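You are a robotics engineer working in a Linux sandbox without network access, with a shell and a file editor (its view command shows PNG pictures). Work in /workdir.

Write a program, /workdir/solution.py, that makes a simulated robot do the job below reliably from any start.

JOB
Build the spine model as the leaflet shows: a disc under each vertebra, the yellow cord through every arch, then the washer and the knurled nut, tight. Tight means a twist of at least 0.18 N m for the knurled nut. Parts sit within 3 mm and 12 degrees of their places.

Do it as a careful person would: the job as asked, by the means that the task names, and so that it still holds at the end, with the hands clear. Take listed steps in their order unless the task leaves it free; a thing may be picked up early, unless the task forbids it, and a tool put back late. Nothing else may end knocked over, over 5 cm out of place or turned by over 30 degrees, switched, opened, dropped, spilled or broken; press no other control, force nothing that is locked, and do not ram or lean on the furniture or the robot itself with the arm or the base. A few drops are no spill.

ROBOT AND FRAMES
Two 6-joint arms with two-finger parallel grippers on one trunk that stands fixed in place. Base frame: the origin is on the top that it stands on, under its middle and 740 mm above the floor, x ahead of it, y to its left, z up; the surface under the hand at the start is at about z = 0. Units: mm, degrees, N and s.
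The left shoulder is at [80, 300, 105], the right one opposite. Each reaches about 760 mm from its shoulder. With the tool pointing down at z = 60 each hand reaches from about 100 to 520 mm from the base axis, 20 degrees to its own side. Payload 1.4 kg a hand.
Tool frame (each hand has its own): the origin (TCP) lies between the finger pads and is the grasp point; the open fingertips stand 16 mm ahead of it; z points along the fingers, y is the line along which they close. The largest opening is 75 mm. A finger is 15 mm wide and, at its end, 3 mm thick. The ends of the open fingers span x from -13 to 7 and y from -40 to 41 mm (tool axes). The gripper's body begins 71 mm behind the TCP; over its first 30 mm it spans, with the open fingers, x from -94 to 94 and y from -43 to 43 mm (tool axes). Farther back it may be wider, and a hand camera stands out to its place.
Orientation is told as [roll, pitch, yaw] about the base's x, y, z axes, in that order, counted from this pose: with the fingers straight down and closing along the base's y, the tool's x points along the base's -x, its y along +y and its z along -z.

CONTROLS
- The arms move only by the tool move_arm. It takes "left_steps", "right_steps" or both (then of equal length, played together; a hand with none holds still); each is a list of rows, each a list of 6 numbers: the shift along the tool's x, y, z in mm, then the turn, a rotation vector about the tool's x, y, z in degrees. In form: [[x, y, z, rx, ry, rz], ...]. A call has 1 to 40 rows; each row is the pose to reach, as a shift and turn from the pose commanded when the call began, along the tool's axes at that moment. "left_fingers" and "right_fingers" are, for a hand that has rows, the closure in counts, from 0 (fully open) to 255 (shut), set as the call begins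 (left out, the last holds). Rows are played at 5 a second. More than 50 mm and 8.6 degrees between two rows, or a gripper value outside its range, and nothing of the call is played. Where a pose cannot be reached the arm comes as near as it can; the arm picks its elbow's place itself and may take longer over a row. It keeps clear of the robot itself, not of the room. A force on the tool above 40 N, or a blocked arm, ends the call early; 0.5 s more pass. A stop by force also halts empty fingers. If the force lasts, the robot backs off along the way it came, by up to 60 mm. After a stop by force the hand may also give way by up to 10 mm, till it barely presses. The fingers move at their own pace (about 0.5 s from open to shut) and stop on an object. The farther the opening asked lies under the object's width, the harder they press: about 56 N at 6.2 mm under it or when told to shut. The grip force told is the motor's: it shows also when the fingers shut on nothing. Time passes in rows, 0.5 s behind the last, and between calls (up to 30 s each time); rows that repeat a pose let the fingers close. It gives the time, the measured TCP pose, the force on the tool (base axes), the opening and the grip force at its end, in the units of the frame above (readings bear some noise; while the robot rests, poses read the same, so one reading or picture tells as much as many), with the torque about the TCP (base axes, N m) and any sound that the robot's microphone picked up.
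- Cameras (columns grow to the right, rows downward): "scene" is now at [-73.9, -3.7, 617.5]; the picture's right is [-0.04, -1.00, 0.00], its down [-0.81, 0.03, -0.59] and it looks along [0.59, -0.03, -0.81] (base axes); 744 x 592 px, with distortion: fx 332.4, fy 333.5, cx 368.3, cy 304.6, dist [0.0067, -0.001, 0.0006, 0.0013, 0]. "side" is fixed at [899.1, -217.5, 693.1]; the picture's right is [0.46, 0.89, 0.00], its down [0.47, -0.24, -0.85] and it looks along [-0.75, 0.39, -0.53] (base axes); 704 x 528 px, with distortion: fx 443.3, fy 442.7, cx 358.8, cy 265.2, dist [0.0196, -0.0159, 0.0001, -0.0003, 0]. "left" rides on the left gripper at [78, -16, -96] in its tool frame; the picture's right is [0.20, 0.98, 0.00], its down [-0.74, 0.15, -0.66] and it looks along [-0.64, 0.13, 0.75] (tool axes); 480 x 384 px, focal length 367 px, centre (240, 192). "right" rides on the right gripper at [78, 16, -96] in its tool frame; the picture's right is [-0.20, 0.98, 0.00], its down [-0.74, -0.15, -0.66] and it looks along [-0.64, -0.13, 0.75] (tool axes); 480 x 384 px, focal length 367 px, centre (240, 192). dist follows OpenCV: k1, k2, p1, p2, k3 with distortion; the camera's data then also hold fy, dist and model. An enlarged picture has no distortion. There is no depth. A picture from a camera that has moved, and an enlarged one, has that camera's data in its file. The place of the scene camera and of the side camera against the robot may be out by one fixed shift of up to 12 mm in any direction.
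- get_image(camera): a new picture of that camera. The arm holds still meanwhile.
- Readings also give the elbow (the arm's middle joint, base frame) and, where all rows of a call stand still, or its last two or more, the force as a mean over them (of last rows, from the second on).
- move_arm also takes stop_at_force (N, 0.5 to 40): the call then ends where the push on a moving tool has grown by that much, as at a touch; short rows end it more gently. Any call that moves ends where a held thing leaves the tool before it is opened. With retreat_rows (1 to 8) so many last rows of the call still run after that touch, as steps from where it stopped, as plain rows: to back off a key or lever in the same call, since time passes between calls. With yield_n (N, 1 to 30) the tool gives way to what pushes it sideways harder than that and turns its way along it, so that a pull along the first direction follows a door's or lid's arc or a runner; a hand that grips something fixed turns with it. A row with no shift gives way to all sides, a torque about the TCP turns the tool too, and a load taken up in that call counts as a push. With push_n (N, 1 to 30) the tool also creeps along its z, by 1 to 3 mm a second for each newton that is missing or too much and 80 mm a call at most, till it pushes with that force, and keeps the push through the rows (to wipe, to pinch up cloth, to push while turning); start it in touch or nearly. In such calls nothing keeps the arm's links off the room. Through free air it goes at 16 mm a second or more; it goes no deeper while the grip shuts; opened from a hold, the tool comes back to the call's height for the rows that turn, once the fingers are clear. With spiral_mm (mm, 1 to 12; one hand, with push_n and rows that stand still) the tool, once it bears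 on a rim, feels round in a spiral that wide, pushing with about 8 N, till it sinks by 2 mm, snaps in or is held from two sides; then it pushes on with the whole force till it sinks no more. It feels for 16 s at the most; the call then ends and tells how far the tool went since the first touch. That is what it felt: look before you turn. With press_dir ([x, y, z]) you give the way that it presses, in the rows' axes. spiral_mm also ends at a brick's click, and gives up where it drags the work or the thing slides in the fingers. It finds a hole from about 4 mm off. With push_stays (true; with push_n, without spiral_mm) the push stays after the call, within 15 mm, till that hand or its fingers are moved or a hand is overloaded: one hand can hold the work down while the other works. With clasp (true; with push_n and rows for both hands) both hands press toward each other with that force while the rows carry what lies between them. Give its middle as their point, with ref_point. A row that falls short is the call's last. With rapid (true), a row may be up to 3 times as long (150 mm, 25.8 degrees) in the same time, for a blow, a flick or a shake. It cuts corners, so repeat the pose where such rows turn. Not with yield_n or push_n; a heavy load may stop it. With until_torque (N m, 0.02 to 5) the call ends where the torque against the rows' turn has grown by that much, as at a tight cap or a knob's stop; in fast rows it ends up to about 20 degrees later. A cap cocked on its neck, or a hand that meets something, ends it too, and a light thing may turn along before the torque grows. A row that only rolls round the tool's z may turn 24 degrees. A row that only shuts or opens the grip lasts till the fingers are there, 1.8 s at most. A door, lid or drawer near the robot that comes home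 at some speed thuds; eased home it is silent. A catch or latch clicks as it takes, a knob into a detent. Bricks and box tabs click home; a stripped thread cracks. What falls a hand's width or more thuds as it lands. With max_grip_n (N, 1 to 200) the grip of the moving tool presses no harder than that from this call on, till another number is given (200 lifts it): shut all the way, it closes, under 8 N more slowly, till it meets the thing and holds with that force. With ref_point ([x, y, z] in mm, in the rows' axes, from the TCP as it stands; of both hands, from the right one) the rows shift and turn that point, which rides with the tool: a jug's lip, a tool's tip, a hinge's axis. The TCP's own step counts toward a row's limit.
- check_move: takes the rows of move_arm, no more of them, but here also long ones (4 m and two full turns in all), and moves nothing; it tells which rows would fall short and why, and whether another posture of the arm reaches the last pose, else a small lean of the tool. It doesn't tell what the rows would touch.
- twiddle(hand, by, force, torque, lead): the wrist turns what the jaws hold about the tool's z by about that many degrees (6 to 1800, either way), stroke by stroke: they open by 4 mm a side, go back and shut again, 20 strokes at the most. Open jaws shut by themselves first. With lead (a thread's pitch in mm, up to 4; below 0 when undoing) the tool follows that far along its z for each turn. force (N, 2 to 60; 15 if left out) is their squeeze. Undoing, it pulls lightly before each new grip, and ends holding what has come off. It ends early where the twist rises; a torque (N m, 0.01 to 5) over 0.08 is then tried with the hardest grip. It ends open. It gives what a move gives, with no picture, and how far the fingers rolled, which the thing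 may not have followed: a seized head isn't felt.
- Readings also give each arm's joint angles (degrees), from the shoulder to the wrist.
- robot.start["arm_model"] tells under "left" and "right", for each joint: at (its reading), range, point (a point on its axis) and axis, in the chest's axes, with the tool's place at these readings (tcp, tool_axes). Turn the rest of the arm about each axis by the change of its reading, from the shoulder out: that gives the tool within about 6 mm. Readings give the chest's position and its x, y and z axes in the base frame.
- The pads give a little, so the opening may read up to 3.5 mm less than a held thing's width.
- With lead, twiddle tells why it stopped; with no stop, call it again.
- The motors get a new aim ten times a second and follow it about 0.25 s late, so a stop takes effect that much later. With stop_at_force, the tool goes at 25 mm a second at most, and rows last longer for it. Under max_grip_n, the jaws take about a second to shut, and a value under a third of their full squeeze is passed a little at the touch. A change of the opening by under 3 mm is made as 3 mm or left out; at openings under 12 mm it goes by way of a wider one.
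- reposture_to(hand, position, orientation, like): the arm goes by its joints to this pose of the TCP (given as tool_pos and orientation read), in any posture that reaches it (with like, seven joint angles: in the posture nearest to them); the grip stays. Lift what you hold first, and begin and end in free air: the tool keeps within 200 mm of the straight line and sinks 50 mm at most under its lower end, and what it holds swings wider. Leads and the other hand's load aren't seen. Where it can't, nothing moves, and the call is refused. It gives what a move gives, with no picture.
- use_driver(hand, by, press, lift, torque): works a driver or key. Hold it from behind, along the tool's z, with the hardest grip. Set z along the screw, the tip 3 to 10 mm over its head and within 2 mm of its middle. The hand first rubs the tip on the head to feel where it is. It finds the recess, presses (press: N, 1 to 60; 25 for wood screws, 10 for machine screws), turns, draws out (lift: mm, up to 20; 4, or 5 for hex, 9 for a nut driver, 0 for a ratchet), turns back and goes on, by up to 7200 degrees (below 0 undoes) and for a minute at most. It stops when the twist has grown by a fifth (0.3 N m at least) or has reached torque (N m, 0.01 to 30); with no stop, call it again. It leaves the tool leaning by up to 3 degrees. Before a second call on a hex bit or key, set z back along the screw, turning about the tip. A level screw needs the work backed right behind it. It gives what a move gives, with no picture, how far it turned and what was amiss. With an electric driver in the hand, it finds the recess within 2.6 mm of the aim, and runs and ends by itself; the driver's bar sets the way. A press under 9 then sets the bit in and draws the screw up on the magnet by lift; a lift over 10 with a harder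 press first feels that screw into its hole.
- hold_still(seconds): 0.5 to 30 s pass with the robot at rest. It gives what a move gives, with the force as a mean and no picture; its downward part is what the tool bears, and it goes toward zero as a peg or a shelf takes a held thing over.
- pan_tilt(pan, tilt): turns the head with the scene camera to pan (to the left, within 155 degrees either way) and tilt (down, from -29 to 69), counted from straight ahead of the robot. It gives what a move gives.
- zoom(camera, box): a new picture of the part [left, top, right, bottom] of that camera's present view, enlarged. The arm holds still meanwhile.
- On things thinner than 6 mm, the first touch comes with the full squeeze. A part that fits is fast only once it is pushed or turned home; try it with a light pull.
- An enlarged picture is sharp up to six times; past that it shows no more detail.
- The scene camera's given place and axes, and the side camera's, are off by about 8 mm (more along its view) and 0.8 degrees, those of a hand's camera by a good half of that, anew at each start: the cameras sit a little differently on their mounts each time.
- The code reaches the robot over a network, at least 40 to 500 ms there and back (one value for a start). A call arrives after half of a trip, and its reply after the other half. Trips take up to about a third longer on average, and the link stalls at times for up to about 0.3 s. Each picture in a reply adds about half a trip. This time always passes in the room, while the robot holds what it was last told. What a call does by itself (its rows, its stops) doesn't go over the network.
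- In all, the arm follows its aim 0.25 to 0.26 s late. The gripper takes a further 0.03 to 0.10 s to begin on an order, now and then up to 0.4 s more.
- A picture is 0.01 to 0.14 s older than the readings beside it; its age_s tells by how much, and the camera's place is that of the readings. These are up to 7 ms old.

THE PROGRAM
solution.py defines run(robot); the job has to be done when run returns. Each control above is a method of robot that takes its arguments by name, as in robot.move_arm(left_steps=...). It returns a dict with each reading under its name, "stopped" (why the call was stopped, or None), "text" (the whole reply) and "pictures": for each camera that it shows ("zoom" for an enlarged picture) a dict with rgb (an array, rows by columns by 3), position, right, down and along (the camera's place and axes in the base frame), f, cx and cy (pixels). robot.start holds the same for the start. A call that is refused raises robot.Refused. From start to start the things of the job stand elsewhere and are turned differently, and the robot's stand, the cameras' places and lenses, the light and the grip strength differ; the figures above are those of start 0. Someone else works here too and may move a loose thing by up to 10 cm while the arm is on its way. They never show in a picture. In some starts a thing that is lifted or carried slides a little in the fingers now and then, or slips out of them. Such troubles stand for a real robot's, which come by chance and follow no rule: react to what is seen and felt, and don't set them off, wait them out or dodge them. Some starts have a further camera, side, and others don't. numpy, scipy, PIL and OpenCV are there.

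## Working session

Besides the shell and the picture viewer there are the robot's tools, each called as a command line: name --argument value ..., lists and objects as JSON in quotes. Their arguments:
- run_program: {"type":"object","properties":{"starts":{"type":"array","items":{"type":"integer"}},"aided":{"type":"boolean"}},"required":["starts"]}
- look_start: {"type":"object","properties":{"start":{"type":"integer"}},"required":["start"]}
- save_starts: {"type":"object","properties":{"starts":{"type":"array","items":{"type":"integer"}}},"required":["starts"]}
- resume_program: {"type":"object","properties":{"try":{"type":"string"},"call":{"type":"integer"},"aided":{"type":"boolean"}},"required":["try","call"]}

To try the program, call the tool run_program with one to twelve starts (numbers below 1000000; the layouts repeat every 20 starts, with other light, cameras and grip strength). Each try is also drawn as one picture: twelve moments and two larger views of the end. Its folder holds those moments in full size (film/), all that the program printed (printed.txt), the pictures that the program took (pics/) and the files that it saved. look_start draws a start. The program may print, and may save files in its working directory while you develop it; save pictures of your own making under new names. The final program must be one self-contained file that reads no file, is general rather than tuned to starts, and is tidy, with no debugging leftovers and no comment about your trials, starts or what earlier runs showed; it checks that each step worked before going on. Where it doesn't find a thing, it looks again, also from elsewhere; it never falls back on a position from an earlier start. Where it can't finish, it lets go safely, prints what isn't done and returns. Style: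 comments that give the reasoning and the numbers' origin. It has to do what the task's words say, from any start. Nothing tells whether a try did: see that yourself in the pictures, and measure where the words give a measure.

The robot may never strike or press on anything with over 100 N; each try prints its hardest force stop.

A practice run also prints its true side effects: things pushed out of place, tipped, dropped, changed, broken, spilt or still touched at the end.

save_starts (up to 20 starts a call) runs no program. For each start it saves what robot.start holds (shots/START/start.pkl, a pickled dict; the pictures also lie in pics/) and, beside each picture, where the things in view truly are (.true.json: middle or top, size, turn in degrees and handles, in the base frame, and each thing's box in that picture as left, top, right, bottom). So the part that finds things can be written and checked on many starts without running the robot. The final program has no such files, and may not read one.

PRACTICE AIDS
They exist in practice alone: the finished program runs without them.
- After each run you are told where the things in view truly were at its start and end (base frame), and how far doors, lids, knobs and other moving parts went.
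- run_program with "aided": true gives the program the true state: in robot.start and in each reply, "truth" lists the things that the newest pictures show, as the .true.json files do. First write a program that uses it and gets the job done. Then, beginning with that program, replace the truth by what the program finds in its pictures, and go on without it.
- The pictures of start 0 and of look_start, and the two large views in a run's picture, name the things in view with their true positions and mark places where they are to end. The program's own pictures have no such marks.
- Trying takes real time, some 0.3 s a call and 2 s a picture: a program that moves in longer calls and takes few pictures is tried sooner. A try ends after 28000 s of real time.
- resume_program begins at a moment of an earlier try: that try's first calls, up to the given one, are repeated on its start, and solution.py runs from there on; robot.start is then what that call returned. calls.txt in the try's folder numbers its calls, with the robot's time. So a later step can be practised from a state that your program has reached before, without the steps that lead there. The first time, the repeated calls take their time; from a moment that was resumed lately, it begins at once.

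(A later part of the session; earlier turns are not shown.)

```bash
cd /workdir; cat src/70_bench.py src/80_hands.py
```

```text
# --------------------------------------------------------------- the bench

class Bench:
    """What is known of the table, and the looking and travelling that keeps it known."""

    def __init__(self, robot):
        self.link = Link(robot)
        self.arms = [Arm(self.link, name) for name in ('left', 'right')]
        self.scene = Camera(self.link, 'scene')
        self.eyes = {arm: Camera(self.link, arm.name, arm) for arm in self.arms}
        self.mat = self.leaflet = self.equipment = self.stand = None
        self.base = None                # the stand's base plate as the scene camera sees it
        self.loose, self.stack = [], []

    def other(self, arm):
        return self.arms[arm is self.arms[0]]

    def things(self, arm, but=()):
        """All that this arm has to keep clear of, but for some parts or shapes."""
        things = [(POST, np.eye(4)), (CLOTH, self.mat), (EQUIPMENT, self.equipment),
                  (LEAFLET, self.leaflet @ rigid(turn=(0, LEAFLET_LEAN, 0)))]
        things += [(shape, self.stand) for shape in (ROD, CORD, PEDESTAL) if shape not in but]
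        things += [(part.kind.shape, part.pose) for part in self.loose + self.stack if part not in but]
        other = self.other(arm)
        return things if other in but else things + [other]

    def screens(self, but=()):
        """Centres and radii of balls that stand for what may hide something from a camera."""
        balls = [(centres[0], radii) for centres, radii in (arm_balls(arm, arm.q[None]) for arm in self.arms)]
        things = [(shape, self.stand) for shape in (ROD, CORD, PEDESTAL) if shape not in but]
        things += [(part.kind.shape, part.pose) for part in self.loose + self.stack if part not in but]
        balls += [(apply(pose, shape.balls[:, :3]), shape.balls[:, 3]) for shape, pose in things]
        return np.vstack([centres for centres, _ in balls]), np.concatenate([radii for _, radii in balls])

    def rest(self, arm):
        """A posture swung outward and high, clear of the mat and of the scene camera's view of it."""
        azimuth = 55 * arm.side
        return arm.ik(hand_pose(arm.points[0] * [1, 1, 0] + 230 * level(azimuth) + 260 * UP, 45, azimuth))[0]

    def make_way(self, arm, postures, margin=10.0):
        """Send the other arm to rest if it is near these postures of this one."""
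        other = self.other(arm)
        if arms_apart(arm, postures, other, other.q, load=arm.load).min() < margin:
            other.follow(find_way(other, self.rest(other), self.things(other)))

    def go(self, arm, posture, margin=14.0):
        """Travel to a posture by a free way."""
        self.make_way(arm, posture[None])
        if np.abs(posture - arm.q).max() > 0.5:
            arm.follow(find_way(arm, posture, self.things(arm), margin), 120 if arm.load else 170)

    def vantages(self, arm, point, wishes, margin=20.0, but=()):
        """Those postures that are free and from which the hand's camera sees a point.

        A wish is (distance, tilt, azimuth, dip); dip is the angle by which the point is to
        appear under the fingertips.
        """
        eye = self.eyes[arm].local[:3, 3]
        poses = []
        for distance, tilt, azimuth, dip in wishes:
            ray = apply(rigid(turn=(0, dip, 0)), unit([FINGER_EDGE, 0, 16] - eye))
            poses.append(hand_pose(point, tilt, azimuth) @ rigid(-eye - distance * ray))
        postures, room = arm.ik(np.array(poses))
        postures = postures[room > 4]
        if len(postures):
            postures = postures[clearance(arm, postures, self.things(arm, but), load=arm.load) >= margin]
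        return postures

    def get_ready(self):
        """Raise and swing out both arms, find everything on the table, and calibrate on it."""
        for arm in self.arms:
            if self.stand is None and arm.pose[2, 3] < 150:
                arm.slide(hand_pose(arm.pose[:3, 3] + [-20, 0, 70], 25, 0))
            arm.follow(find_way(arm, self.rest(arm), [] if self.stand is None else self.things(arm)))
        plan = self.overview()
        self.find_surroundings(plan)
        fit, base = self.find_base(plan, 0)
        view = self.scene.look(base[:3, 3] + 200 * UP, 90)
        ways = [base @ rigid(turn=yaw * UP) @ rigid((-BASE_BEHIND, 0, -BASE_TOP / 2)) for yaw in (0, 90, 180, 270)]
        fits = [find_cord_tip(view, apply(stand, CORD_TIP), 10, 1.5)[1] for stand in ways]
        log('base', fit, base[:3, 3], 'cord', np.array(fits))
        if min(fit, max(fits)) < 0.25:
            raise Trouble('the stand is not to be seen')
        self.stand = ways[np.argmax(fits)]
        self.loose = []
        self.calibrate(self.survey(plan), view)
        self.find_surroundings(plan)
        self.base = self.find_base(plan, bearing(self.stand[:3, 0]))[1]

    def find_surroundings(self, plan):
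        mat = rounded(MAT_HALF, 12), (-2, 1, 1)
        score, rough = find_plate(plan, (330, 10, MAT_TOP), *mat, range(-25, 26), 130, 0.4)
        if score < 0.25:
            raise Trouble('the mat is not to be seen')
        self.mat = find_plate(plan, rough[:3, 3], *mat, bearing(rough[:3, 0]) + np.arange(-0.6, 0.7, 0.3), 4, 0.8)[1]
        behind = self.mat @ rigid((MAT_HALF[0] + 30, 0, -MAT_TOP))
        self.leaflet = find_leaflet(self.scene.look(apply(behind, [20, -160, 40]), 130), behind)
        self.equipment = find_equipment(plan, self.mat)
        log('mat', score, self.mat[:3, 3], bearing(self.mat[:3, 0]), apply(np.linalg.inv(self.mat), [self.leaflet[:3, 3], self.equipment[:3, 3]]).ravel())

    def find_base(self, plan, yaw):
        """Fit and pose of the stand's square base plate, turned by about this yaw."""
        # Its dark front wall lengthens it in the picture, so it is sought at half its height.
        plate = rounded((BASE_HALF + 1, BASE_HALF + 1), 20), NUT.tone
        rough = find_plate(plan, apply(self.mat, BASE_TOP / 2 * UP), *plate, yaw + np.arange(-45, 45, 3), 200, 0.6)[1]
        return find_plate(plan, rough[:3, 3], *plate, bearing(rough[:3, 0]) + np.arange(-3, 3.1, 0.5), 5, 1.2)

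    def move_stand(self, motion):
        self.stand, self.base = motion @ self.stand, motion @ self.base
        for part in self.stack:
            part.pose = motion @ part.pose

    def ground(self, points, margin=0.0):
        """The height of table, mat or base plate under points; the margin widens the upper ones."""
        on_base = np.abs(apply(np.linalg.inv(self.stand), points) - [BASE_BEHIND, 0, 0])[..., :2].max(axis=-1)
        return MAT_TOP * (inside_mat(self.mat, points) > -margin) + BASE_TOP * (on_base < BASE_HALF + margin)

    def resting(self, sighting):
        """The sighted part at the height at which it can rest."""
        part, balls = sighting.part, sighting.kind.shape.balls
        above_lowest = part.top[2] - (apply(part.pose, balls[:, :3])[:, 2] - balls[:, 3]).min()
        for height in (MAT_TOP + BASE_TOP, MAT_TOP, 0):
            part = sighting.at_height(height + above_lowest)
            # A part that leans near an edge has its low side down below that edge.
            if self.ground(part.place, 4 if part.slope < 5 else -25) >= height:
                return part

    def overview(self):
        """Six enlargements by the scene camera that cover all that the arms can reach ahead."""
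        return Plan([self.scene.look([x, y, MAT_TOP], 150) for x in (250, 520) for y in (-240, 20, 280)])

    def survey(self, plan):
        """Look in a plan for the parts that are neither stacked nor known; gives the new sightings."""
        found = {}
        for kind in VERTEBRAE + [DISC, NUT, WASHER]:
            placed = self.loose + self.stack + [arm.load[0] for arm in self.arms if arm.load]
            missing = ORDER.count(kind) - sum(part.kind is kind for part in placed)
            taken = np.array([part.place for part in self.loose] + [self.stand[:3, 3]])
            tops = candidates(plan, kind, self.mat, self.leaflet) if missing else []
            tops = [top for top in tops if np.linalg.norm((taken - top)[:, :2], axis=1).min() > 26
                    and EQUIPMENT.distance(apply(np.linalg.inv(self.equipment), [top]))[0] > -5]
            sightings = []
            for top in tops[:missing + 3]:
                sighting = Sighting(plan.view_of(top), Part(kind, np.eye(4)).with_top(top), 8, 1.2, self.screens())
                if kind in VERTEBRAE:
                    find_yaw(sighting)
                if sighting.convinces(0.15):
                    find_attitude([sighting], sighting.score < 0.55 or inside_mat(self.mat, top) < 25)
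                show(kind.name + ('+' if sighting.convinces() else '-'), sighting)
                sightings += [sighting] * bool(sighting.convinces())
                if sum(sighting.score > 0.62 for sighting in sightings) == missing:
                    break
            for sighting in sorted(sightings, key=lambda s: -s.score)[:missing]:
                self.loose.append(self.resting(sighting))
                found[self.loose[-1]] = sighting
                log('found', kind.name, sighting.score, self.loose[-1].place, self.loose[-1].yaw, self.loose[-1].slope)
        return found

    def review(self):
        """Rest both arms, forget the parts that are no longer where they were, and seek them anew."""
        for arm in self.arms:
            self.go(arm, self.rest(arm))
        plan = self.overview()
        fit, base = self.find_base(plan, bearing(self.base[:3, 0]))
        motion = base @ np.linalg.inv(self.base)
        log('base', fit, (base - self.base)[:3, 3], turn_of(motion)[2])
        # The plate's place and turn repeat to about 1.5 mm and 1 degree.
        if fit > 0.25 and max(np.linalg.norm((base - self.base)[:3, 3]), abs(turn_of(motion)[2])) > 4:
            self.move_stand(motion)
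        for part in list(self.loose):
            sighting = Sighting(plan.view_of(part.top), part, 5, 1.2, self.screens([part]))
            if sighting.shown > 0.7 and not sighting.convinces():
                show('gone ' + part.kind.name, sighting)
                self.loose.remove(part)
        self.survey(plan)

    def search(self, kind):
        """Seek a missing part, if need be with the hands' cameras, which see behind the stand and the arms."""
        self.review()
        behind = apply(np.linalg.inv(self.mat), self.stand[:3, 3]) * [0, 1, 0] + [120, 0, 0]
        for x, y in ((None, None), (0, 130), (-170, 60), (100, 250), (-100, 280)):
            for arm in self.arms:
                if any(part.kind is kind for part in self.loose):
                    return
                point = apply(self.mat, behind if x is None else [x, y * arm.side, 0])
                wishes = [(distance, tilt, bearing(point - arm.points[0]) - swing * arm.side, 15)
                          for swing in (25, 0) for distance in (280, 240) for tilt in (5, 20, 35)]
                for posture in self.vantages(arm, point, wishes, but=[self.other(arm)])[:1]:
                    self.go(arm, posture)
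                    self.survey(Plan([self.eyes[arm].look()]))

    def calibrate(self, sightings, cord_view):
        """Look at the parts and the stand from many postures, and fit arms and cameras to that."""
        fit = Calibration([self.scene, *self.eyes.values()])
        marks = {part: Landmark(part.top, (15, 15, 0.3 if inside_mat(self.mat, part.place) > 25 else 6))
                 for part in sightings}
        cord = Landmark(apply(self.stand, CORD_TIP), (15, 15, 1.0))
        for part, sighting in sightings.items():
            fit.sights.append((sighting.patch.view, fit.across(sighting.patch, sighting.shift), marks[part], 0))
        from_scene = list(fit.sights)

        def measure(view, screens, reach, scale):
            screens = apply(view.pose, screens[0]), screens[1]
            for part, mark in marks.items():
                if view.camera.arm and view.border(mark.place) > 8:
                    sighting = Sighting(view, part.with_top(mark.place), reach, scale, screens)
                    if sighting.shown > 0.75 and sighting.convinces():
                        fit.note(sighting.patch, sighting.sharpen(1.0, [UP]).shift, mark)
            if view.border(cord.place) > 8:
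                patch, score, shift = find_cord_tip(view, cord.place, reach, scale * 1.5, screens)
                if score > 0.55:
                    fit.note(patch, shift, cord)

        views = [(cord_view, (np.zeros((0, 3)), np.zeros(0)))]
        measure(*views[0], 10, 1.0)
        for arm in self.arms:
            for count, (point, wishes) in enumerate(self.calibration_looks(arm)):
                # Until a few looks are in, the hand may be 25 mm from where it is thought to be.
                margin = 35 if count < 3 else 22
                postures = self.vantages(arm, point, wishes, margin)
                if not len(postures):
                    log('no vantage', count)
                    continue
                self.go(arm, postures[0], margin)
                view = self.eyes[arm].look()
                if not any(tip[0].camera.arm is arm for tip in fit.fingertips):
                    self.measure_fingertips(arm, fit)
                centres, radii = arm_balls(arm, arm.q[None])
                views.append((view, (apply(np.linalg.inv(view.pose), centres[0]), radii)))
                measure(*views[-1], 45 if count < 2 else 20, 0.8)
                fit.solve()
                log('cal', count, arm.pose[:3, 3], len(fit.sights), fit.stray, arm.offset, self.eyes[arm].mount)
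            self.go(arm, self.rest(arm))
        # With all roughly right, every picture is measured anew and finely, now the rod too.
        fit.sights = from_scene
        for view, screens in views:
            measure(view, screens, 4, 2.0)
        fit.solve()
        near = self.stand[:3, 3] + cord.change * [1, 1, 0]
        cuts = [rod_patch(view, near, low, low + 50, 8, 2.5, (apply(view.pose, screens[0]), screens[1]))
                for view, screens in views[1:] for low in (SEAT + 10, ROD_TOP - 70)
                if view.border(near + np.outer([low, low + 50], UP)).min() > 10]
        rod = Landmark(near, (15, 15, 1.0))
        agreed = find_rod(cuts, near, 8) - near
        for patch, outline in cuts:
            expected = np.array([agreed @ patch.axes[0], 0])
            score, shift = patch.locate(outline + np.r_[expected, 0, 0, 0, 0], (1.6, 0))
            show('rod', patch, outline, expected + shift, score)
            if score > 0.5:
                fit.note(patch, expected + shift, rod, ways=1)
        fit.solve()
        log('cal', len(fit.sights), fit.stray, *[(a.offset, self.eyes[a].mount) for a in self.arms], self.scene.mount)
        log('rod', rod.place, 'cord', cord.place - rod.place, bearing(cord.place - rod.place))
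        if fit.stray > 4 or min(sum(sight[0].camera.arm is arm for sight in fit.sights) for arm in self.arms) < 12:
            raise Trouble('the arms could not be calibrated')
        self.stand = rigid([*rod.place[:2], MAT_TOP], bearing(cord.place - rod.place) * UP)
        for part, mark in marks.items():
            part.pose = part.with_top(mark.place).pose

    def calibration_looks(self, arm):
        """Points and wishes for looks that spread over the postures which the job needs."""
        foot = self.stand[:3, 3]
        ahead = bearing(foot - arm.points[0])
        near = apply(self.mat, [0, 140 * arm.side, 0])
        looks = [(foot + 100 * UP, 310, 30, ahead + swing * arm.side) for swing in (0, -25, 35)]
        looks += [(near, 260, tilt, azimuth * arm.side) for tilt, azimuth in ((5, 10), (0, -100), (30, -30), (42, -50))]
        looks += [(foot + 190 * UP, 215, 45, ahead + swing * arm.side) for swing in (-35, 0, 35)]
        return [(point, [(distance + more, tilt + lean, azimuth, dip) for dip in (0, 10, 18)
                         for more in (0, 30, -25) for lean in (0, 8)]) for point, distance, tilt, azimuth in looks]

    def measure_fingertips(self, arm, fit):
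        """The fingertips, seen at two openings, tie the camera to the fingers."""
        for width in (22, 75):
            arm.open_to(width)
            for side in (-1, 1):
                view = self.eyes[arm].look(apply(arm.pose, [4, side * width / 2, 10]), 22)
                patch, score, shift = find_fingertip(view, arm, side)
                if score > 0.4:
                    fit.note_fingertip(patch, shift)
        fit.solve()



# ------------------------------------------------------- picking parts up

# The arms reach the rod's top only with the fingers leaning by 40 degrees or more, and
# past 48 the hand's camera comes too near the mat while they pick.
THREADING_TILTS, ALL_TILTS = (45, 41), (-25, -12, 0, 15, 30, 45)
SQUEEZE = 25.0          # firm enough for parts of a few dozen grams
LEEWAY = 14.0           # the fingers open this much wider than the part
STAND_OFF = 50.0        # from here the hand still passes over a lying vertebra


def grip_pose(tilt, azimuth, above=0.5):
    """The tool in a part's frame: fingertips beside the hole, this far above the underside."""
    pose = hand_pose(0 * UP, tilt, azimuth)
    lowest = apply(pose, FINGERTIP + [FINGER_EDGE, 0, 16])[:, 2].min()
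    # An upright finger meets the part with the middle of its end, a leaning one with its corner.
    touching = apply(pose, [FINGER_EDGE - np.interp(tilt, [-25, 0, 45], [10, 5.5, 0.7]), 0, 15.4])
    return moved(pose, [-touching[0], -touching[1], above - lowest])


def gripped_width(kind, grip):
    return 2 * np.linalg.norm(kind.half_axes * grip[:2, 1])


def askew(grip):
    """By how many degrees the jaws are turned from a vertebra's widest span."""
    return abs(wrap(2 * heading(grip))) / 2


def grips_for(kind, tilts):
    """Grips that suit a part. A vertebra's body is oval, and its processes leave little room."""
    if kind not in VERTEBRAE:
        return [grip_pose(tilt, azimuth, 5.0 if kind is NUT else 0.3) for tilt in tilts for azimuth in range(0, 360, 10)]
    grips = []
    for tilt in tilts:
        for azimuth in np.add.outer([0, 180], np.arange(-30, 31, 5)).flat:
            for above in (0.5, 5, 9):
                grip = grip_pose(tilt, azimuth, above)
                balls = np.vstack([hand_balls(1, gripped_width(kind, grip) + more) for more in (4, LEEWAY)])
                if (kind.shape.distance(apply(grip, balls[:, :3])) - balls[:, 3]).min() > 1.9:
                    grips.append(grip)
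                    break
    return grips


def drawn_back(pose, distance):
    """The tool on its way to or from a grip, on which the part stays in its camera's view."""
    return moved(pose, distance * unit(0.5 * UP - pose[:3, 2]))


class Handler(Bench):
    """Picks up and puts down loose parts."""

    def __init__(self, robot):
        super().__init__(robot)
        self.failed = []                # arm and tool pose of each grip that did not work

    def rate_grips(self, arm, part, pose, grips, leeway=LEEWAY):
        """How well each grip can be made on the part in this pose, up to 10; below zero it cannot.

        With less leeway for the fingers, the hand may also come closer to other things.
        """
        rating = np.full(len(grips), -1.0)
        if not grips:
            return rating
        backs = (0, 20, STAND_OFF)
        postures, room = arm.ik(np.array([drawn_back(pose @ grip, back) for grip in grips for back in backs]))
        room = room.reshape(-1, len(backs)).min(axis=1) - 3
        postures = postures[np.repeat(room > 0, len(backs))]
        if len(postures):
            width = 2 * part.kind.radius + leeway
            gaps = clearance(arm, postures, self.things(arm, [part, self.other(arm)]), width, floor=-99) + 10 - leeway
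            # Only the slim fingertips may brush the mat or the table.
            centres, radii = arm_balls(arm, postures, width)
            ground = MAT_TOP * (inside_mat(self.mat, centres) > -radii) + np.where(radii > 5, 6, -2.5)
            gaps[(centres[..., 2] - radii < ground).any(axis=1)] = -1
            rating[room > 0] = np.minimum(np.minimum(gaps.reshape(-1, len(backs)).min(axis=1), room[room > 0]), 10)
        # Stretched out, the arm sags and follows badly, so that is a last resort.
        rating = np.minimum(rating, max(0.5, (575 - np.linalg.norm(pose[:3, 3] - arm.points[0])) / 3))
        for pose_then in (pose_then for arm_then, pose_then in self.failed if arm_then is arm):
            differ = np.linalg.inv(pose_then) @ pose @ np.array(grips)
            rating[(np.linalg.norm(differ[:, :3, 3], axis=1) < 12) & (np.linalg.norm(turn_of(differ), axis=1) < 18)] = -1
        return rating

    def look_at(self, arm, part, reach):
        """Measure a lying part with this hand's camera, and note where it is."""
        view = self.eyes[arm].look(part.top, part.kind.shape.high[1] + reach + 8)
        sighting = Sighting(view, part, reach, 1.5, self.screens([part]))
        if part.kind in VERTEBRAE:
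            orient([sighting], [UP], (6, 3))
        show(part.kind.name, sighting)
        if not sighting.convinces(0.45):
            self.loose.remove(part)
            raise Trouble(f'the {part.kind.name} is not where it was')
        sighting = Sighting(view, sighting.part, 1.5, 4.0, self.screens([part]))
        sighting.sharpen(5, np.eye(3) if part.slope > 5 else [UP])
        show(part.kind.name, sighting)
        log('look', part.kind.name, sighting.score, sighting.part.place, sighting.part.place - part.place, wrap(sighting.part.yaw - part.yaw), sighting.part.slope)
        part.pose = sighting.part.pose

    def pick(self, arm, part, grip, leeway=LEEWAY):
        width = gripped_width(part.kind, grip)
        arm.open_to(width + leeway)
        self.go(arm, arm.ik(drawn_back(part.pose @ grip, STAND_OFF))[0])
        self.look_at(arm, part, 12)
        goal = part.pose @ grip
        self.failed.append((arm, goal))
        arm.slide(drawn_back(goal, 24))
        arm.slide(drawn_back(goal, 8))
        # The fingertips may now touch the mat, so the rest is not used for trimming.
        arm.slide(goal, trim=False)
        log('arrived', arm.pose[:3, 3] - goal[:3, 3])
        if arm.pose[2, 3] - goal[2, 3] > 0.7:
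            arm.slide(moved(goal, (goal[2, 3] - arm.pose[2, 3]) * UP), trim=False)
        arm.fingers(255, 7, max_grip_n=SQUEEZE)
        log('gripped', arm.width, width, arm.reading('grasp_force'), arm.pose[:3, 3] - goal[:3, 3])
        # The pads and a disc's rubber give by up to 4 mm.
        if not -6 < arm.width - width < 3:
            arm.open_to(width + leeway)
            arm.slide(drawn_back(goal, STAND_OFF))
            raise Trouble(f'the fingers did not close on the {part.kind.name}')
        self.failed.pop()
        held = np.linalg.inv(arm.pose) @ part.pose
        held[1, 3] = 0                  # the jaws centre it
        self.loose.remove(part)
        arm.load = part, held
        arm.slide(drawn_back(arm.pose, STAND_OFF))

    @staticmethod
    def holds(arm):
        """Whether the load is still between the fingers."""
        arm.fingers(255, 5)
        return arm.width > min(arm.load[0].kind.half_axes)

    def let_go(self, arm):
        """Open the fingers and draw them back; gives the part."""
        part, held = arm.load
        part.pose, arm.load = arm.pose @ held, None
        arm.open_to(gripped_width(part.kind, np.linalg.inv(held)) + LEEWAY - 3)
        arm.slide(drawn_back(arm.pose, STAND_OFF))
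        return part

    def put_down(self, arm, pose):
        goal = pose @ np.linalg.inv(arm.load[1])
        self.go(arm, arm.ik(drawn_back(goal, STAND_OFF))[0])
        arm.slide(moved(goal, 32 * UP))
        arm.slide(moved(goal, 7 * UP))
        arm.slide(moved(goal, -2 * UP), 30, trim=False)
        self.loose.append(self.let_go(arm))
        self.loose[-1].pose = rigid([*self.loose[-1].place[:2], pose[2, 3]], self.loose[-1].yaw * UP)

    def set_aside(self, arm):
        """Lay the held part on a new place, as near as may be to the open middle of this arm's side."""
        part, grip = arm.load[0], np.linalg.inv(arm.load[1])
        yaws = [swing - heading(grip) for swing in (0, 30, -30)]
        for pose in self.free_poses(arm, part, apply(self.mat, [0, 165 * arm.side, 0]), yaws):
            # It may have slid up in the fingers, and then drops the last few mm.
            if np.linalg.norm(pose[:3, 3] - part.place) > 40 and self.rate_grips(arm, part, moved(pose, 8 * UP), [grip])[0] > 5:
                return self.put_down(arm, pose)
        self.put_down(arm, part.pose)

    def free_poses(self, arm, part, near, yaws):
        """Poses on the mat where the part can lie clear of all else, the nearest first.

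        The yaws are counted from the direction in which the arm reaches out to the place.
        """
        spots = apply(self.mat, [(x, y, 0) for x in range(-120, 121, 30) for y in range(-240, 241, 30)])
        spots = sorted([np.r_[near[:2], MAT_TOP], *spots], key=lambda spot: np.linalg.norm(spot - near))
        balls, things = part.kind.shape.balls, self.things(arm, [part, self.other(arm)])
        for spot in spots:
            for yaw in yaws:
                pose = rigid(spot, (bearing(spot - arm.points[0]) + yaw) * UP)
                centres = apply(pose, balls[:, :3])
                if inside_mat(self.mat, spot) > 28 and all(
                        (shape.distance(apply(np.linalg.inv(at), centres)) - balls[:, 3]).min() > 10 for shape, at in things):
                    yield pose
```

```bash
cd /workdir; cat src/90_job.py src/92_nut.py src/95_run.py
```

```text
# ----------------------------------------------------------------- the job

HOVER = 30.0            # a carried part arrives this far above the rod


class Builder(Handler):
    """Stacks the parts on the rod."""

    next_up = None          # the part that was last picked up to be threaded

    @property
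    def seat(self):
        """The height above the mat at which the next part comes to rest."""
        return NUT_RESTS if len(self.stack) == len(ORDER) - 1 else SEAT + sum(part.kind.height for part in self.stack)

    def on_rod(self, height):
        return self.stand @ rigid(height * UP)

    def lowest(self, arm, kind, grip):
        """How far down the rod this grip can take a part, and the joints' least room on the way."""
        heights = np.r_[ROD_TOP + HOVER, np.arange(ROD_TOP, self.seat, -6), self.seat]
        postures, room = arm.ik(np.array([self.on_rod(height) @ grip for height in heights]))
        things = self.things(arm, [self.other(arm), *self.stack])
        gaps = clearance(arm, postures, things, gripped_width(kind, grip))
        count = np.argmax(np.r_[(room < 4) | (gaps < 3), True])
        return (heights[count - 1], room[:count].min()) if count else (np.inf, -1)

    def threading_grips(self, arm, kind):
        """The grips with which this arm can thread a part, in the stand's frame, the best first."""
        grips = [grip for grip in grips_for(kind, THREADING_TILTS) if kind is NUT or kind is WASHER or askew(grip) < 45]
        room = arm.ik(np.array([self.on_rod(ROD_TOP) @ grip for grip in grips]))[1]
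        rated = []
        for grip in np.array(grips)[room > 8]:
            height, room = self.lowest(arm, kind, grip)
            # The rod meets the palm 110 mm above the fingertips; the first parts slide the rest.
            if height <= max(self.seat, ROD_TOP - 80):
                rated.append((min(room, 20) - height / 2 - 0.4 * askew(grip) * (kind in VERTEBRAE), grip))
        return [grip for _, grip in sorted(rated, key=lambda pair: -pair[0])]

    def fetch(self, kind):
        """Pick up a part of this kind ready for threading, or else lay it where that can be done."""
        self.next_up = None
        if not any(part.kind is kind for part in self.loose):
            self.search(kind)
        parts = [part for part in self.loose if part.kind is kind]
        if not parts:
            raise Trouble(f'no {kind.name} is to be seen')
        wanted = {arm: self.threading_grips(arm, kind) for arm in self.arms}
        if kind not in VERTEBRAE:
            # A round part may be taken from any side.
            wanted = {arm: grips_for(kind, THREADING_TILTS) if grips else [] for arm, grips in wanted.items()}
        options = [(rating - 0.15 * k * (kind in VERTEBRAE) + 5 * grips[k][2, 2] - np.linalg.norm(part.place - arm.points[0]) / 100
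                    - 0.01 * abs(wrap(heading(part.pose @ grips[k]) - bearing(part.place - arm.points[0]))),
                    arm, part, grips[k])
                   for arm, grips in wanted.items() for part in parts
                   for k, rating in enumerate(self.rate_grips(arm, part, part.pose, grips)) if rating > 1]
        if options:
            rating, arm, part, grip = max(options, key=lambda option: option[0])
            log('fetch', kind.name, arm.name, rating, part.place, 'az', heading(grip), 'above', grip[2, 3])
            self.next_up = part
            self.pick(arm, part, grip)
        elif not self.stage(parts, wanted):
            # Next best is to get it into the open, or else the parts that lie nearest to it.
            others = sorted(self.loose, key=lambda part: np.linalg.norm(part.place - parts[0].place))[1:4]
            if not any(self.shift(part, leeway) for part in parts + others for leeway in (LEEWAY, LEEWAY / 2)):
                raise Trouble(f'no hand can get at the {kind.name}')

    def shift(self, part, leeway):
        """Set a part aside by its freest grip; tells whether there was one."""
        grips = grips_for(part.kind, ALL_TILTS)
        options = [(rating - 0.1 * askew(grip) * (part.kind in VERTEBRAE) - grip[2, 0], arm, grip) for arm in self.arms
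                   for rating, grip in zip(self.rate_grips(arm, part, part.pose, grips, leeway), grips) if rating > 0]
        if options:
            _, arm, grip = max(options, key=lambda option: option[0])
            log('shift', part.kind.name, arm.name, leeway)
            self.pick(arm, part, grip, leeway)
            self.set_aside(arm)
        return bool(options)

    def stage(self, parts, wanted):
        """Move one of the parts to a place and turn in which a wanted grip is free; tells whether it could."""
        grips = grips_for(parts[0].kind, ALL_TILTS)
        options = [(self.rate_grips(arm, part, part.pose, grips), arm, part) for arm in self.arms for part in parts]
        for here, arm, part in sorted(options, key=lambda option: -option[0].max()):
            usable = [grip for grip, rating in zip(grips, here) if rating > max(0, here.max() - 6)]
            for taker in (arm, self.other(arm)) if usable else ():
                best = wanted[taker][:4] if part.kind in VERTEBRAE else wanted[taker][::2]
                swings = (0, 25, -25, 50, -50) if part.kind in VERTEBRAE else (0, 60, -60, 120, -120, 180)
                for pose in self.free_poses(taker, part, part.place, [swing - heading(grip) for swing in swings for grip in best[:1]]):
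                    if self.rate_grips(taker, part, pose, best).max() < 8:
                        continue
                    there = self.rate_grips(arm, part, pose, usable)
                    if there.max() > 3:
                        merit = np.minimum(there, self.rate_grips(arm, part, part.pose, usable)) - 99 * (there <= 3)
                        grip = usable[np.argmax(merit - [0.2 * askew(g) * (part.kind in VERTEBRAE) for g in usable])]
                        log('stage', part.kind.name, arm.name, part.place, part.yaw, '->', pose[:3, 3], bearing(pose[:3, 0]), 'grip', grip[:3, 2], askew(grip))
                        self.pick(arm, part, grip)
                        self.put_down(arm, pose)
                        return True
        return False

    def watch(self, arm, grip):
        """Bring the other hand's camera to where it sees the rod's top across this hand."""
        other = self.other(arm)
        azimuth = heading(self.stand @ grip)
        wishes = [(distance, 45 + dip, azimuth + arm.side * apart, dip) for apart in (90, 100, 80, 112, 68, 125)
                  for distance in (275, 255, 235) for dip in (0, 8, 15)]
        postures = self.vantages(other, self.on_rod(ROD_TOP)[:3, 3], wishes, 14)
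        if not len(postures):
            raise Trouble('the free hand finds no view of the rod')
        self.go(other, postures[0])

    def sight_held(self, camera, part, reach, across):
        """A held part and the rod's nearest point as one picture shows them, and its level cross axis."""
        view = camera.look(part.place - 8 * UP, part.kind.shape.high[0] * 0.7 + 26)
        screens = self.screens([ROD, CORD, *self.stack])
        # The black nut's lean cannot be told against the black fingers, and its bore forgives 7 degrees.
        axes = np.eye(3)[:0 if part.kind is NUT else 2 + (part.kind in VERTEBRAE)]
        bare = np.clip(self.seat + 3, ROD_TOP - 40, ROD_TOP - 14)
        patch, outline = rod_patch(view, self.stand[:3, 3], bare, ROD_TOP - 3, 5, 5.0, screens)
        score, shift = patch.locate(outline, (5, 0))
        show('rod', patch, outline, shift, score)
        if score < 0.25:
            raise Trouble('the rod is not where it was')
        if score > 0.5:
            self.move_stand(rigid(shift[0] / 3 * patch.axes[0]))
        rough = Sighting(view, part, reach, 2.0, screens)
        if rough.score < 0.55 and across > 0.5 and len(axes):
            # Seen nearly edge-on, a lean toward the camera looks like one away from it; only a turn in the picture is sure.
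            orient([rough], [unit(patch.axes[2] * [1, 1, 0]), *axes[2:]], (4, 2))
        show('rough', rough)
        if rough.score < 0.25:
            raise Trouble(f'the {part.kind.name} does not sit right in the fingers')
        fine = Sighting(view, rough.part, (min(across, 1), 1), 4.0, screens).sharpen(across, axes, 3, across)
        show('fine', fine)
        log('seen', camera.name, rough.score, fine.part.place - part.place, turn_of(fine.part.pose @ np.linalg.inv(part.pose)), 'rod', score, shift[0])
        return fine.part, patch.point(shift), unit(np.cross(patch.point(shift) - patch.eye, UP))

    def sight_hole(self, arm):
        """Note how the part sits in the fingers, and give how far its hole stands beside the rod.

        Each camera sees part and rod in one picture, so errors of its own place cancel.
        """
        part = Part(arm.load[0].kind, arm.pose @ arm.load[1])
        # The part can slide along the jaws, but hardly up or down by more than a third of its height.
        sag = part.kind.height / 3 + 1
        seen, rod, side_on = self.sight_held(self.eyes[self.other(arm)], part, (16, sag + 3), 1.0)
        ahead = side_on @ (seen.place - rod)
        along = np.cross(arm.pose[:3, 1], UP)
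        slide = (ahead - side_on @ (part.place - self.stand[:3, 3])) / (side_on @ along)
        part.pose = moved(seen.pose, part.place + slide * along - seen.place)
        # The fingertips hide a small part's sides from their own camera, but they hold it midway.
        across = 1.0 if part.kind in VERTEBRAE else 0.3
        part.pose = moved(part.pose, (arm.pose[:3, 3] - part.place) @ arm.pose[:3, 1] * arm.pose[:3, 1])
        own, rod, head_on = self.sight_held(self.eyes[arm], part, (2.5 * across, sag), across)
        differ, sights = turn_of(seen.pose @ np.linalg.inv(own.pose)), np.cross([side_on, head_on], UP)
        turn = np.linalg.solve([*sights, UP], [sights[0] @ differ, 0, differ[2] / 2])
        arm.load = arm.load[0], np.linalg.inv(arm.pose) @ turned(own.pose, turn, own.place)
        return np.linalg.solve([side_on, head_on, UP], [ahead, head_on @ (own.place - rod), 0])

    def line_up(self, arm):
        """Bring the held part just over the rod; gives the tool's pose that sets it on the tip."""
        kind, held = arm.load[0].kind, arm.load[1]
        if kind not in VERTEBRAE:
            # A round part's own x axis is free, so it is renamed to suit the best grip.
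            swing = heading(np.linalg.inv(held)) - heading(self.threading_grips(arm, kind)[0])
            arm.load = arm.load[0], held @ rigid(turn=swing * UP)
        grip = np.linalg.inv(arm.load[1])
        self.go(arm, arm.ik(self.on_rod(ROD_TOP + HOVER) @ grip)[0])
        self.watch(arm, grip)
        arm.slide(self.on_rod(ROD_TOP + 16) @ grip)
        for count, gap in enumerate((9, 5, 4, 3.5, 3, 3, 3)):
            beside = self.sight_hole(arm)
            now = arm.pose @ arm.load[1]
            turn = turn_of(self.stand @ np.linalg.inv(now)) * [1, 1, kind in VERTEBRAE]
            # The holes leave 0.75 mm and 3 degrees of play, and the rod's end is chamfered.
            goal = turned(arm.pose, turn * (np.linalg.norm(turn) > (2 if count else 1)), now[:3, 3])
            goal = moved(goal, (MAT_TOP + ROD_TOP - now[2, 3]) * UP - beside)
            log('beside', beside, turn, now[2, 3] - MAT_TOP - ROD_TOP)
            if count and np.linalg.norm(beside) < 0.4 + 0.1 * count and np.linalg.norm(turn) < 3:
                return goal
            arm.slide(moved(goal, gap * UP))
        raise Trouble(f'the {kind.name} does not come over the rod')

    def thread(self, arm):
        """Lower the held part down the rod and let go of it."""
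        kind = arm.load[0].kind
        on_tip = self.line_up(arm)
        checkpoint(self)
        end = min(self.lowest(arm, kind, np.linalg.inv(arm.load[1]))[0], max(self.seat, ROD_TOP - 60))
        try:
            # The rod enters first, then the cord; each is checked before the part goes further.
            for height in sorted({max(end, h) for h in (ROD_TOP - 14, CORD_TOP - 25, end)}, reverse=True):
                goal = moved(on_tip, (height - ROD_TOP - 2 * (height == self.seat)) * UP)
                self.make_way(arm, arm.line(goal), 3)
                arm.slide(goal, 25 if height > CORD_TOP - 30 else 60, trim=False)
                log('lower', height, arm.pose[:3, 3] - goal[:3, 3], arm.reading('force'))
                if arm.pose[2, 3] - goal[2, 3] > 8:
                    raise Trouble(f'the {kind.name} catches on its way down')
        except Trouble:
            arm.slide(moved(on_tip, HOVER * UP), trim=False)
            raise
        self.settle(arm)

    def settle(self, arm):
        """Let go of a part over the rod; it counts as stacked once it is seen on its seat."""
        part = self.let_go(arm)
        part.pose = self.on_rod(self.seat)
        self.stack.append(part)
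        if not self.seen_seated(arm, part):
            self.stack.pop()
            self.review()
            if sum(other.kind is part.kind for other in self.loose + self.stack) == ORDER.count(part.kind):
                raise Trouble(f'the {part.kind.name} has fallen beside the rod')
            # It lies nowhere else, so it is on the rod; the next part's height will tell the rest.
            log('UNSURE', part.kind.name)
            part.pose = self.on_rod(self.seat)
            self.stack.append(part)

    def sight_stacked(self, view, part, reach):
        return Sighting(view, part, reach, 3.0, self.screens([ROD, PEDESTAL, *self.stack])).sharpen(1, [UP])

    def seen_seated(self, arm, part):
        """Whether the part shows at its seat's height, from one of up to three sides."""
        azimuth = heading(arm.pose)
        for swings in ((15, 5), (35, 45), (-10, -25)):
            wishes = [(distance, tilt, azimuth - arm.side * swing, 5) for swing in swings
                      for distance in (210, 240, 180) for tilt in (42, 32, 22, 52)]
            for posture in self.vantages(arm, part.top, wishes, 12, [self.other(arm)])[:1]:
                self.go(arm, posture)
                sighting = self.sight_stacked(self.eyes[arm].look(part.top, 55), part, 7)
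                show('seated', sighting)
                log('seated', part.kind.name, sighting.score, sighting.part.place - part.place, turn_of(sighting.part.pose @ np.linalg.inv(part.pose)))
                # The arm sags a little up here, so heights read about 2 mm too high.
                if sighting.score > 0.4 and abs(sighting.part.place[2] - part.place[2] - 2) < 4.5:
                    return True
        return False

    def add(self, kind):
        """Get a part of this kind from wherever it lies onto the stack."""
        for _ in range(4):
            for arm in self.arms:
                if arm.load and arm.load[0] is self.next_up:
                    return self.thread(arm)
                if arm.load:
                    self.set_aside(arm)
            self.fetch(kind)
        raise Trouble(f'the {kind.name} does not come to lie within reach')


# ----------------------------------------------------------------- the nut

# The arms cannot stand a hand upright over the rod, so a leaning hand swings round it;
# this lean leaves the joints the longest swing.
TURNING_TILT = 71.0
TURNING_WIDTH = 46.0
TIGHT = 0.18
STEADYING = 12.0        # so much on its base keeps the stand from turning up to twice TIGHT


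class Finisher(Builder):
    """Runs the nut down and tightens it."""

    def at_nut(self, arm, azimuths):
        """Postures, and their room, with the fingers' lower edges on the nut's knurled rim."""
        rim = self.stack[-1].place + 6 * UP
        return arm.ik(np.array([hand_pose(rim, TURNING_TILT, azimuth) @ rigid((-FINGER_EDGE, 0, -6))
                                for azimuth in azimuths]))

    def swing(self, arm, but=()):
        """The azimuths of the longest free stroke, clockwise."""
        azimuths = bearing(self.stand[:3, 3] - arm.points[0]) + np.arange(80, -81, -4)
        postures, room = self.at_nut(arm, azimuths)
        gaps = clearance(arm, postures, self.things(arm, [ROD, CORD, *self.stack[-3:], *but]), TURNING_WIDTH)
        runs, count = ndimage.label((room > 6) & (gaps > 6))
        return max((azimuths[runs == run + 1] for run in range(count)), key=len, default=azimuths[:0])

    def steadying_pose(self, arm):
        """Where this hand can bear on the base and be least in the way of the other's strokes."""
        other = self.other(arm)
        base = self.stand @ rigid((BASE_BEHIND, 0, BASE_TOP))
        spots = [apply(base @ rigid(turn=yaw * UP), [BASE_HALF - 16, across, 0])
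                 for yaw in (0, 90, 180, 270) for across in (-35, -12, 12, 35)]
        poses = np.array([rigid(spot) @ grip_pose(tilt, bearing(spot - arm.points[0]) + swing, 0)
                          for spot in spots for tilt in (48, 38) for swing in (-45, -30, -15, 0, 15, 30, 45)])
        postures, room = arm.ik(poses)
        gaps = clearance(arm, postures, self.things(arm, [PEDESTAL, other]), 14)
        # Lifted by 12 mm, the fingertips' own gap to the base no longer hides that to the pedestal.
        gaps = np.minimum(gaps, clearance(arm, postures, [(PEDESTAL, moved(self.stand, -12 * UP))], 14))
        usable = (np.minimum(room, arm.ik(np.array([drawn_back(pose, STAND_OFF) for pose in poses]))[1]) > 7) & (gaps > 7)
        if not usable.any():
            raise Trouble('no hand can steady the stand')
        strokes = self.at_nut(other, self.swing(other, [arm])[::2])[0]
        free = [np.clip(arms_apart(other, strokes, arm, posture), 0, 12).sum() for posture in postures[usable]]
        return poses[usable][np.argmax(free + gaps[usable])]

    def steady(self, arm):
        """Hold the stand down; by its own weight alone it would turn along with the nut."""
        goal = self.steadying_pose(arm)
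        arm.open_to(14)
        self.go(arm, arm.ik(drawn_back(goal, STAND_OFF))[0])
        arm.slide(moved(goal, 28 * UP))
        arm.slide(moved(goal, 11 * UP))
        before = self.felt(arm, 'force')
        arm.slide(moved(goal, -4 * UP), 20, trim=False)
        arm.press(moved(goal, (arm.pose[2, 3] - goal[2, 3]) * UP), STEADYING)
        log('steady', arm.name, goal[:3, 3], goal[:3, 2], arm.pose[:3, 3] - goal[:3, 3], before, arm.reading('force'))
        if self.felt(arm, 'force') - before < STEADYING / 3:
            raise Trouble('the hand does not bear on the base')

    def felt(self, arm, what):
        """The upright part of the force or torque; under a hard grip single readings chatter."""
        return np.mean([self.link.call('hold_still', seconds=0.5)[f'{arm.name}_{what}'][2] for _ in range(4)])

    def sight_nut(self, arm):
        """Note where this hand's camera sees the nut; gives its gap to the washer, if both show."""
        washer, nut = self.stack[-2:]
        view = self.eyes[arm].look(nut.place, 30)
        seen = self.sight_stacked(view, nut, (4, 6))
        show('nut', seen)
        if seen.score < 0.45:
            return None
        shift, nut.pose = seen.part.place - nut.place, seen.part.pose
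        under = self.sight_stacked(view, washer.with_top(nut.place - 3 * UP), (1, 5))
        show('washer', under)
        log('nut', seen.score, shift, 'washer', under.score, nut.place[2] - under.part.top[2])
        return nut.place[2] - under.part.top[2] if under.score > 0.35 else None

    def spin(self, arm, azimuths):
        """A quick stroke with a light grip, which slips on a seated nut; tells whether it ran freely."""
        arm.fingers(255, 6, max_grip_n=12)
        try:
            arm.follow(self.at_nut(arm, azimuths)[0], 190, trim=False, until_torque=0.25)
        except Trouble:
            return False
        return True

    def tighten(self, arm, azimuths, wanted):
        """A stroke with the hardest grip, in small steps until the twist is as wanted; gives the most felt."""
        # Coming clockwise with open fingers shows what the joints' friction adds to the reading.
        arm.follow(self.at_nut(arm, azimuths[:3])[0], trim=False)
        friction = self.felt(arm, 'torque')
        arm.fingers(255, 7, max_grip_n=200)
        twists = [0.0]
        # The twist grows by about 0.03 N m a step.
        for azimuth in np.arange(azimuths[2] - 6, azimuths[-1], -6):
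            arm.play(self.at_nut(arm, azimuth + np.array([4, 2, 0]))[0], trim=False)
            twists.append(self.felt(arm, 'torque') - friction)
            if np.mean(twists[-2:]) > wanted:
                break
        log('tighten', friction, np.array(twists), arm.width, arm.reading('grasp_force'))
        return np.convolve(twists, [0.5, 0.5]).max()

    def turn_nut(self, arm):
        azimuths = self.swing(arm)
        log('swing', arm.name, azimuths[:1], azimuths[-1:])
        if len(azimuths) < 10:
            raise Trouble('there is no room to turn the nut')
        middle = arm.fk(self.at_nut(arm, [azimuths.mean()])[0][0])
        arm.open_to(TURNING_WIDTH)
        arm.follow(find_way(arm, arm.ik(drawn_back(middle, 40))[0], self.things(arm)))
        arm.slide(middle)

        def swing_to(azimuth):
            now = azimuth + wrap(heading(arm.pose) - azimuth)
            arm.follow(self.at_nut(arm, np.linspace(now, azimuth, 25))[0], 190)

        gaps = []
        for azimuth in (azimuths.mean(), azimuths[-1], azimuths[0]):
            swing_to(azimuth)
            gaps.append(self.sight_nut(arm))
        gaps = [gap for gap in gaps if gap is not None]
        to_go = 360 / PITCH * (np.median(gaps) if gaps else self.stack[-1].place[2] - self.stack[-2].top[2])
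        # The twist is aimed half as high again as asked; a weaker grip that slips first settles for less.
        wanted, free = 1.5 * TIGHT, True
        for _ in range(int((to_go + 900) / np.ptp(azimuths)) + 5):
            swing_to(azimuths[0])
            if free and to_go > 0:
                twist, free = 0, self.spin(arm, azimuths)
            else:
                twist = self.tighten(arm, azimuths, wanted)
                free = twist < TIGHT * 2 / 3
            turn, width = wrap(azimuths[0] - heading(arm.pose)), arm.width
            log('stroke', to_go, turn, width, free, twist)
            arm.open_to(TURNING_WIDTH)
            if abs(width - 2 * NUT.radius + 1.5) > 4:
                raise Trouble('the fingers did not close on the nut')
            if twist > wanted:
                swing_to(azimuths.mean())
                if (self.sight_nut(arm) or 0) > 2.5:
                    raise Trouble('the nut binds above the washer')
                return
            if twist > TIGHT * 2 / 3:
                wanted = max(wanted - 0.03, 1.15 * TIGHT)
            self.stack[-1].pose = moved(self.stack[-1].pose, -np.clip(to_go, 0, turn) / 360 * PITCH * UP)
            to_go -= turn

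    def screw_down(self):
        """One hand steadies the stand while the other turns the nut."""
        arm = max(self.arms, key=lambda arm: len(self.swing(arm, [self.other(arm)])))
        try:
            self.steady(self.other(arm))
            checkpoint(self)
            self.turn_nut(arm)
        finally:
            arm.open_to(TURNING_WIDTH)
            for hand in (arm, self.other(arm)):
                if np.linalg.norm((hand.pose - self.stand)[:2, 3]) < 90:
                    hand.slide(drawn_back(moved(hand.pose, 10 * UP), 30), trim=False)


# --------------------------------------------------------- the whole job

class Job(Finisher):
    """Takes the steps in order, and after a setback looks at everything anew and tries again."""

    def persist(self, step, tries):
        holds = []
        for left in reversed(range(tries)):
            checkpoint(self)
            try:
                if holds:
                    self.recover(holds)
                return step()
            except Trouble as trouble:
                log('TROUBLE', trouble)
                if not left:
                    raise
                holds.append([arm for arm in self.arms if arm.load])

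    def recover(self, holds):
        """Find out how things stand; holds lists the arms that had a load at each setback so far."""
        for arm in holds[-1]:
            if not self.holds(arm):
                if np.linalg.norm((arm.pose - self.stand)[:2, 3]) < 25:
                    self.settle(arm)
                arm.load = None
        self.review()
        for arm in holds[-1]:
            # A hold that has failed twice is given up for a new one.
            if arm.load and sum(arm in then for then in holds) % 2 == 0:
                self.set_aside(arm)

    def prepare(self):
        try:
            self.get_ready()
        except Trouble:
            self.get_ready()

    def build(self):
        for count, kind in enumerate(ORDER):
            self.persist(lambda: len(self.stack) > count or self.add(kind), 8)
        self.persist(self.screw_down, 4)

    def withdraw(self):
        """Lay down what is still held, and take both hands clear."""
        for arm in self.arms:
            with suppress(Trouble):
                if arm.load:
                    self.set_aside(arm)
            with suppress(Trouble):
                self.go(arm, self.rest(arm))


def run(robot):
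    job = Job(robot)
    try:
        job.prepare()
        job.build()
    except Trouble as trouble:
        log('GAVE UP', trouble)
        missing = [kind.name for kind in ORDER[len(job.stack):]]
        print(f'Not done: {trouble}. Still to go on: {", ".join(missing) or "nothing"}; the nut is not tight.')
    if job.stand is not None:
        job.withdraw()
```

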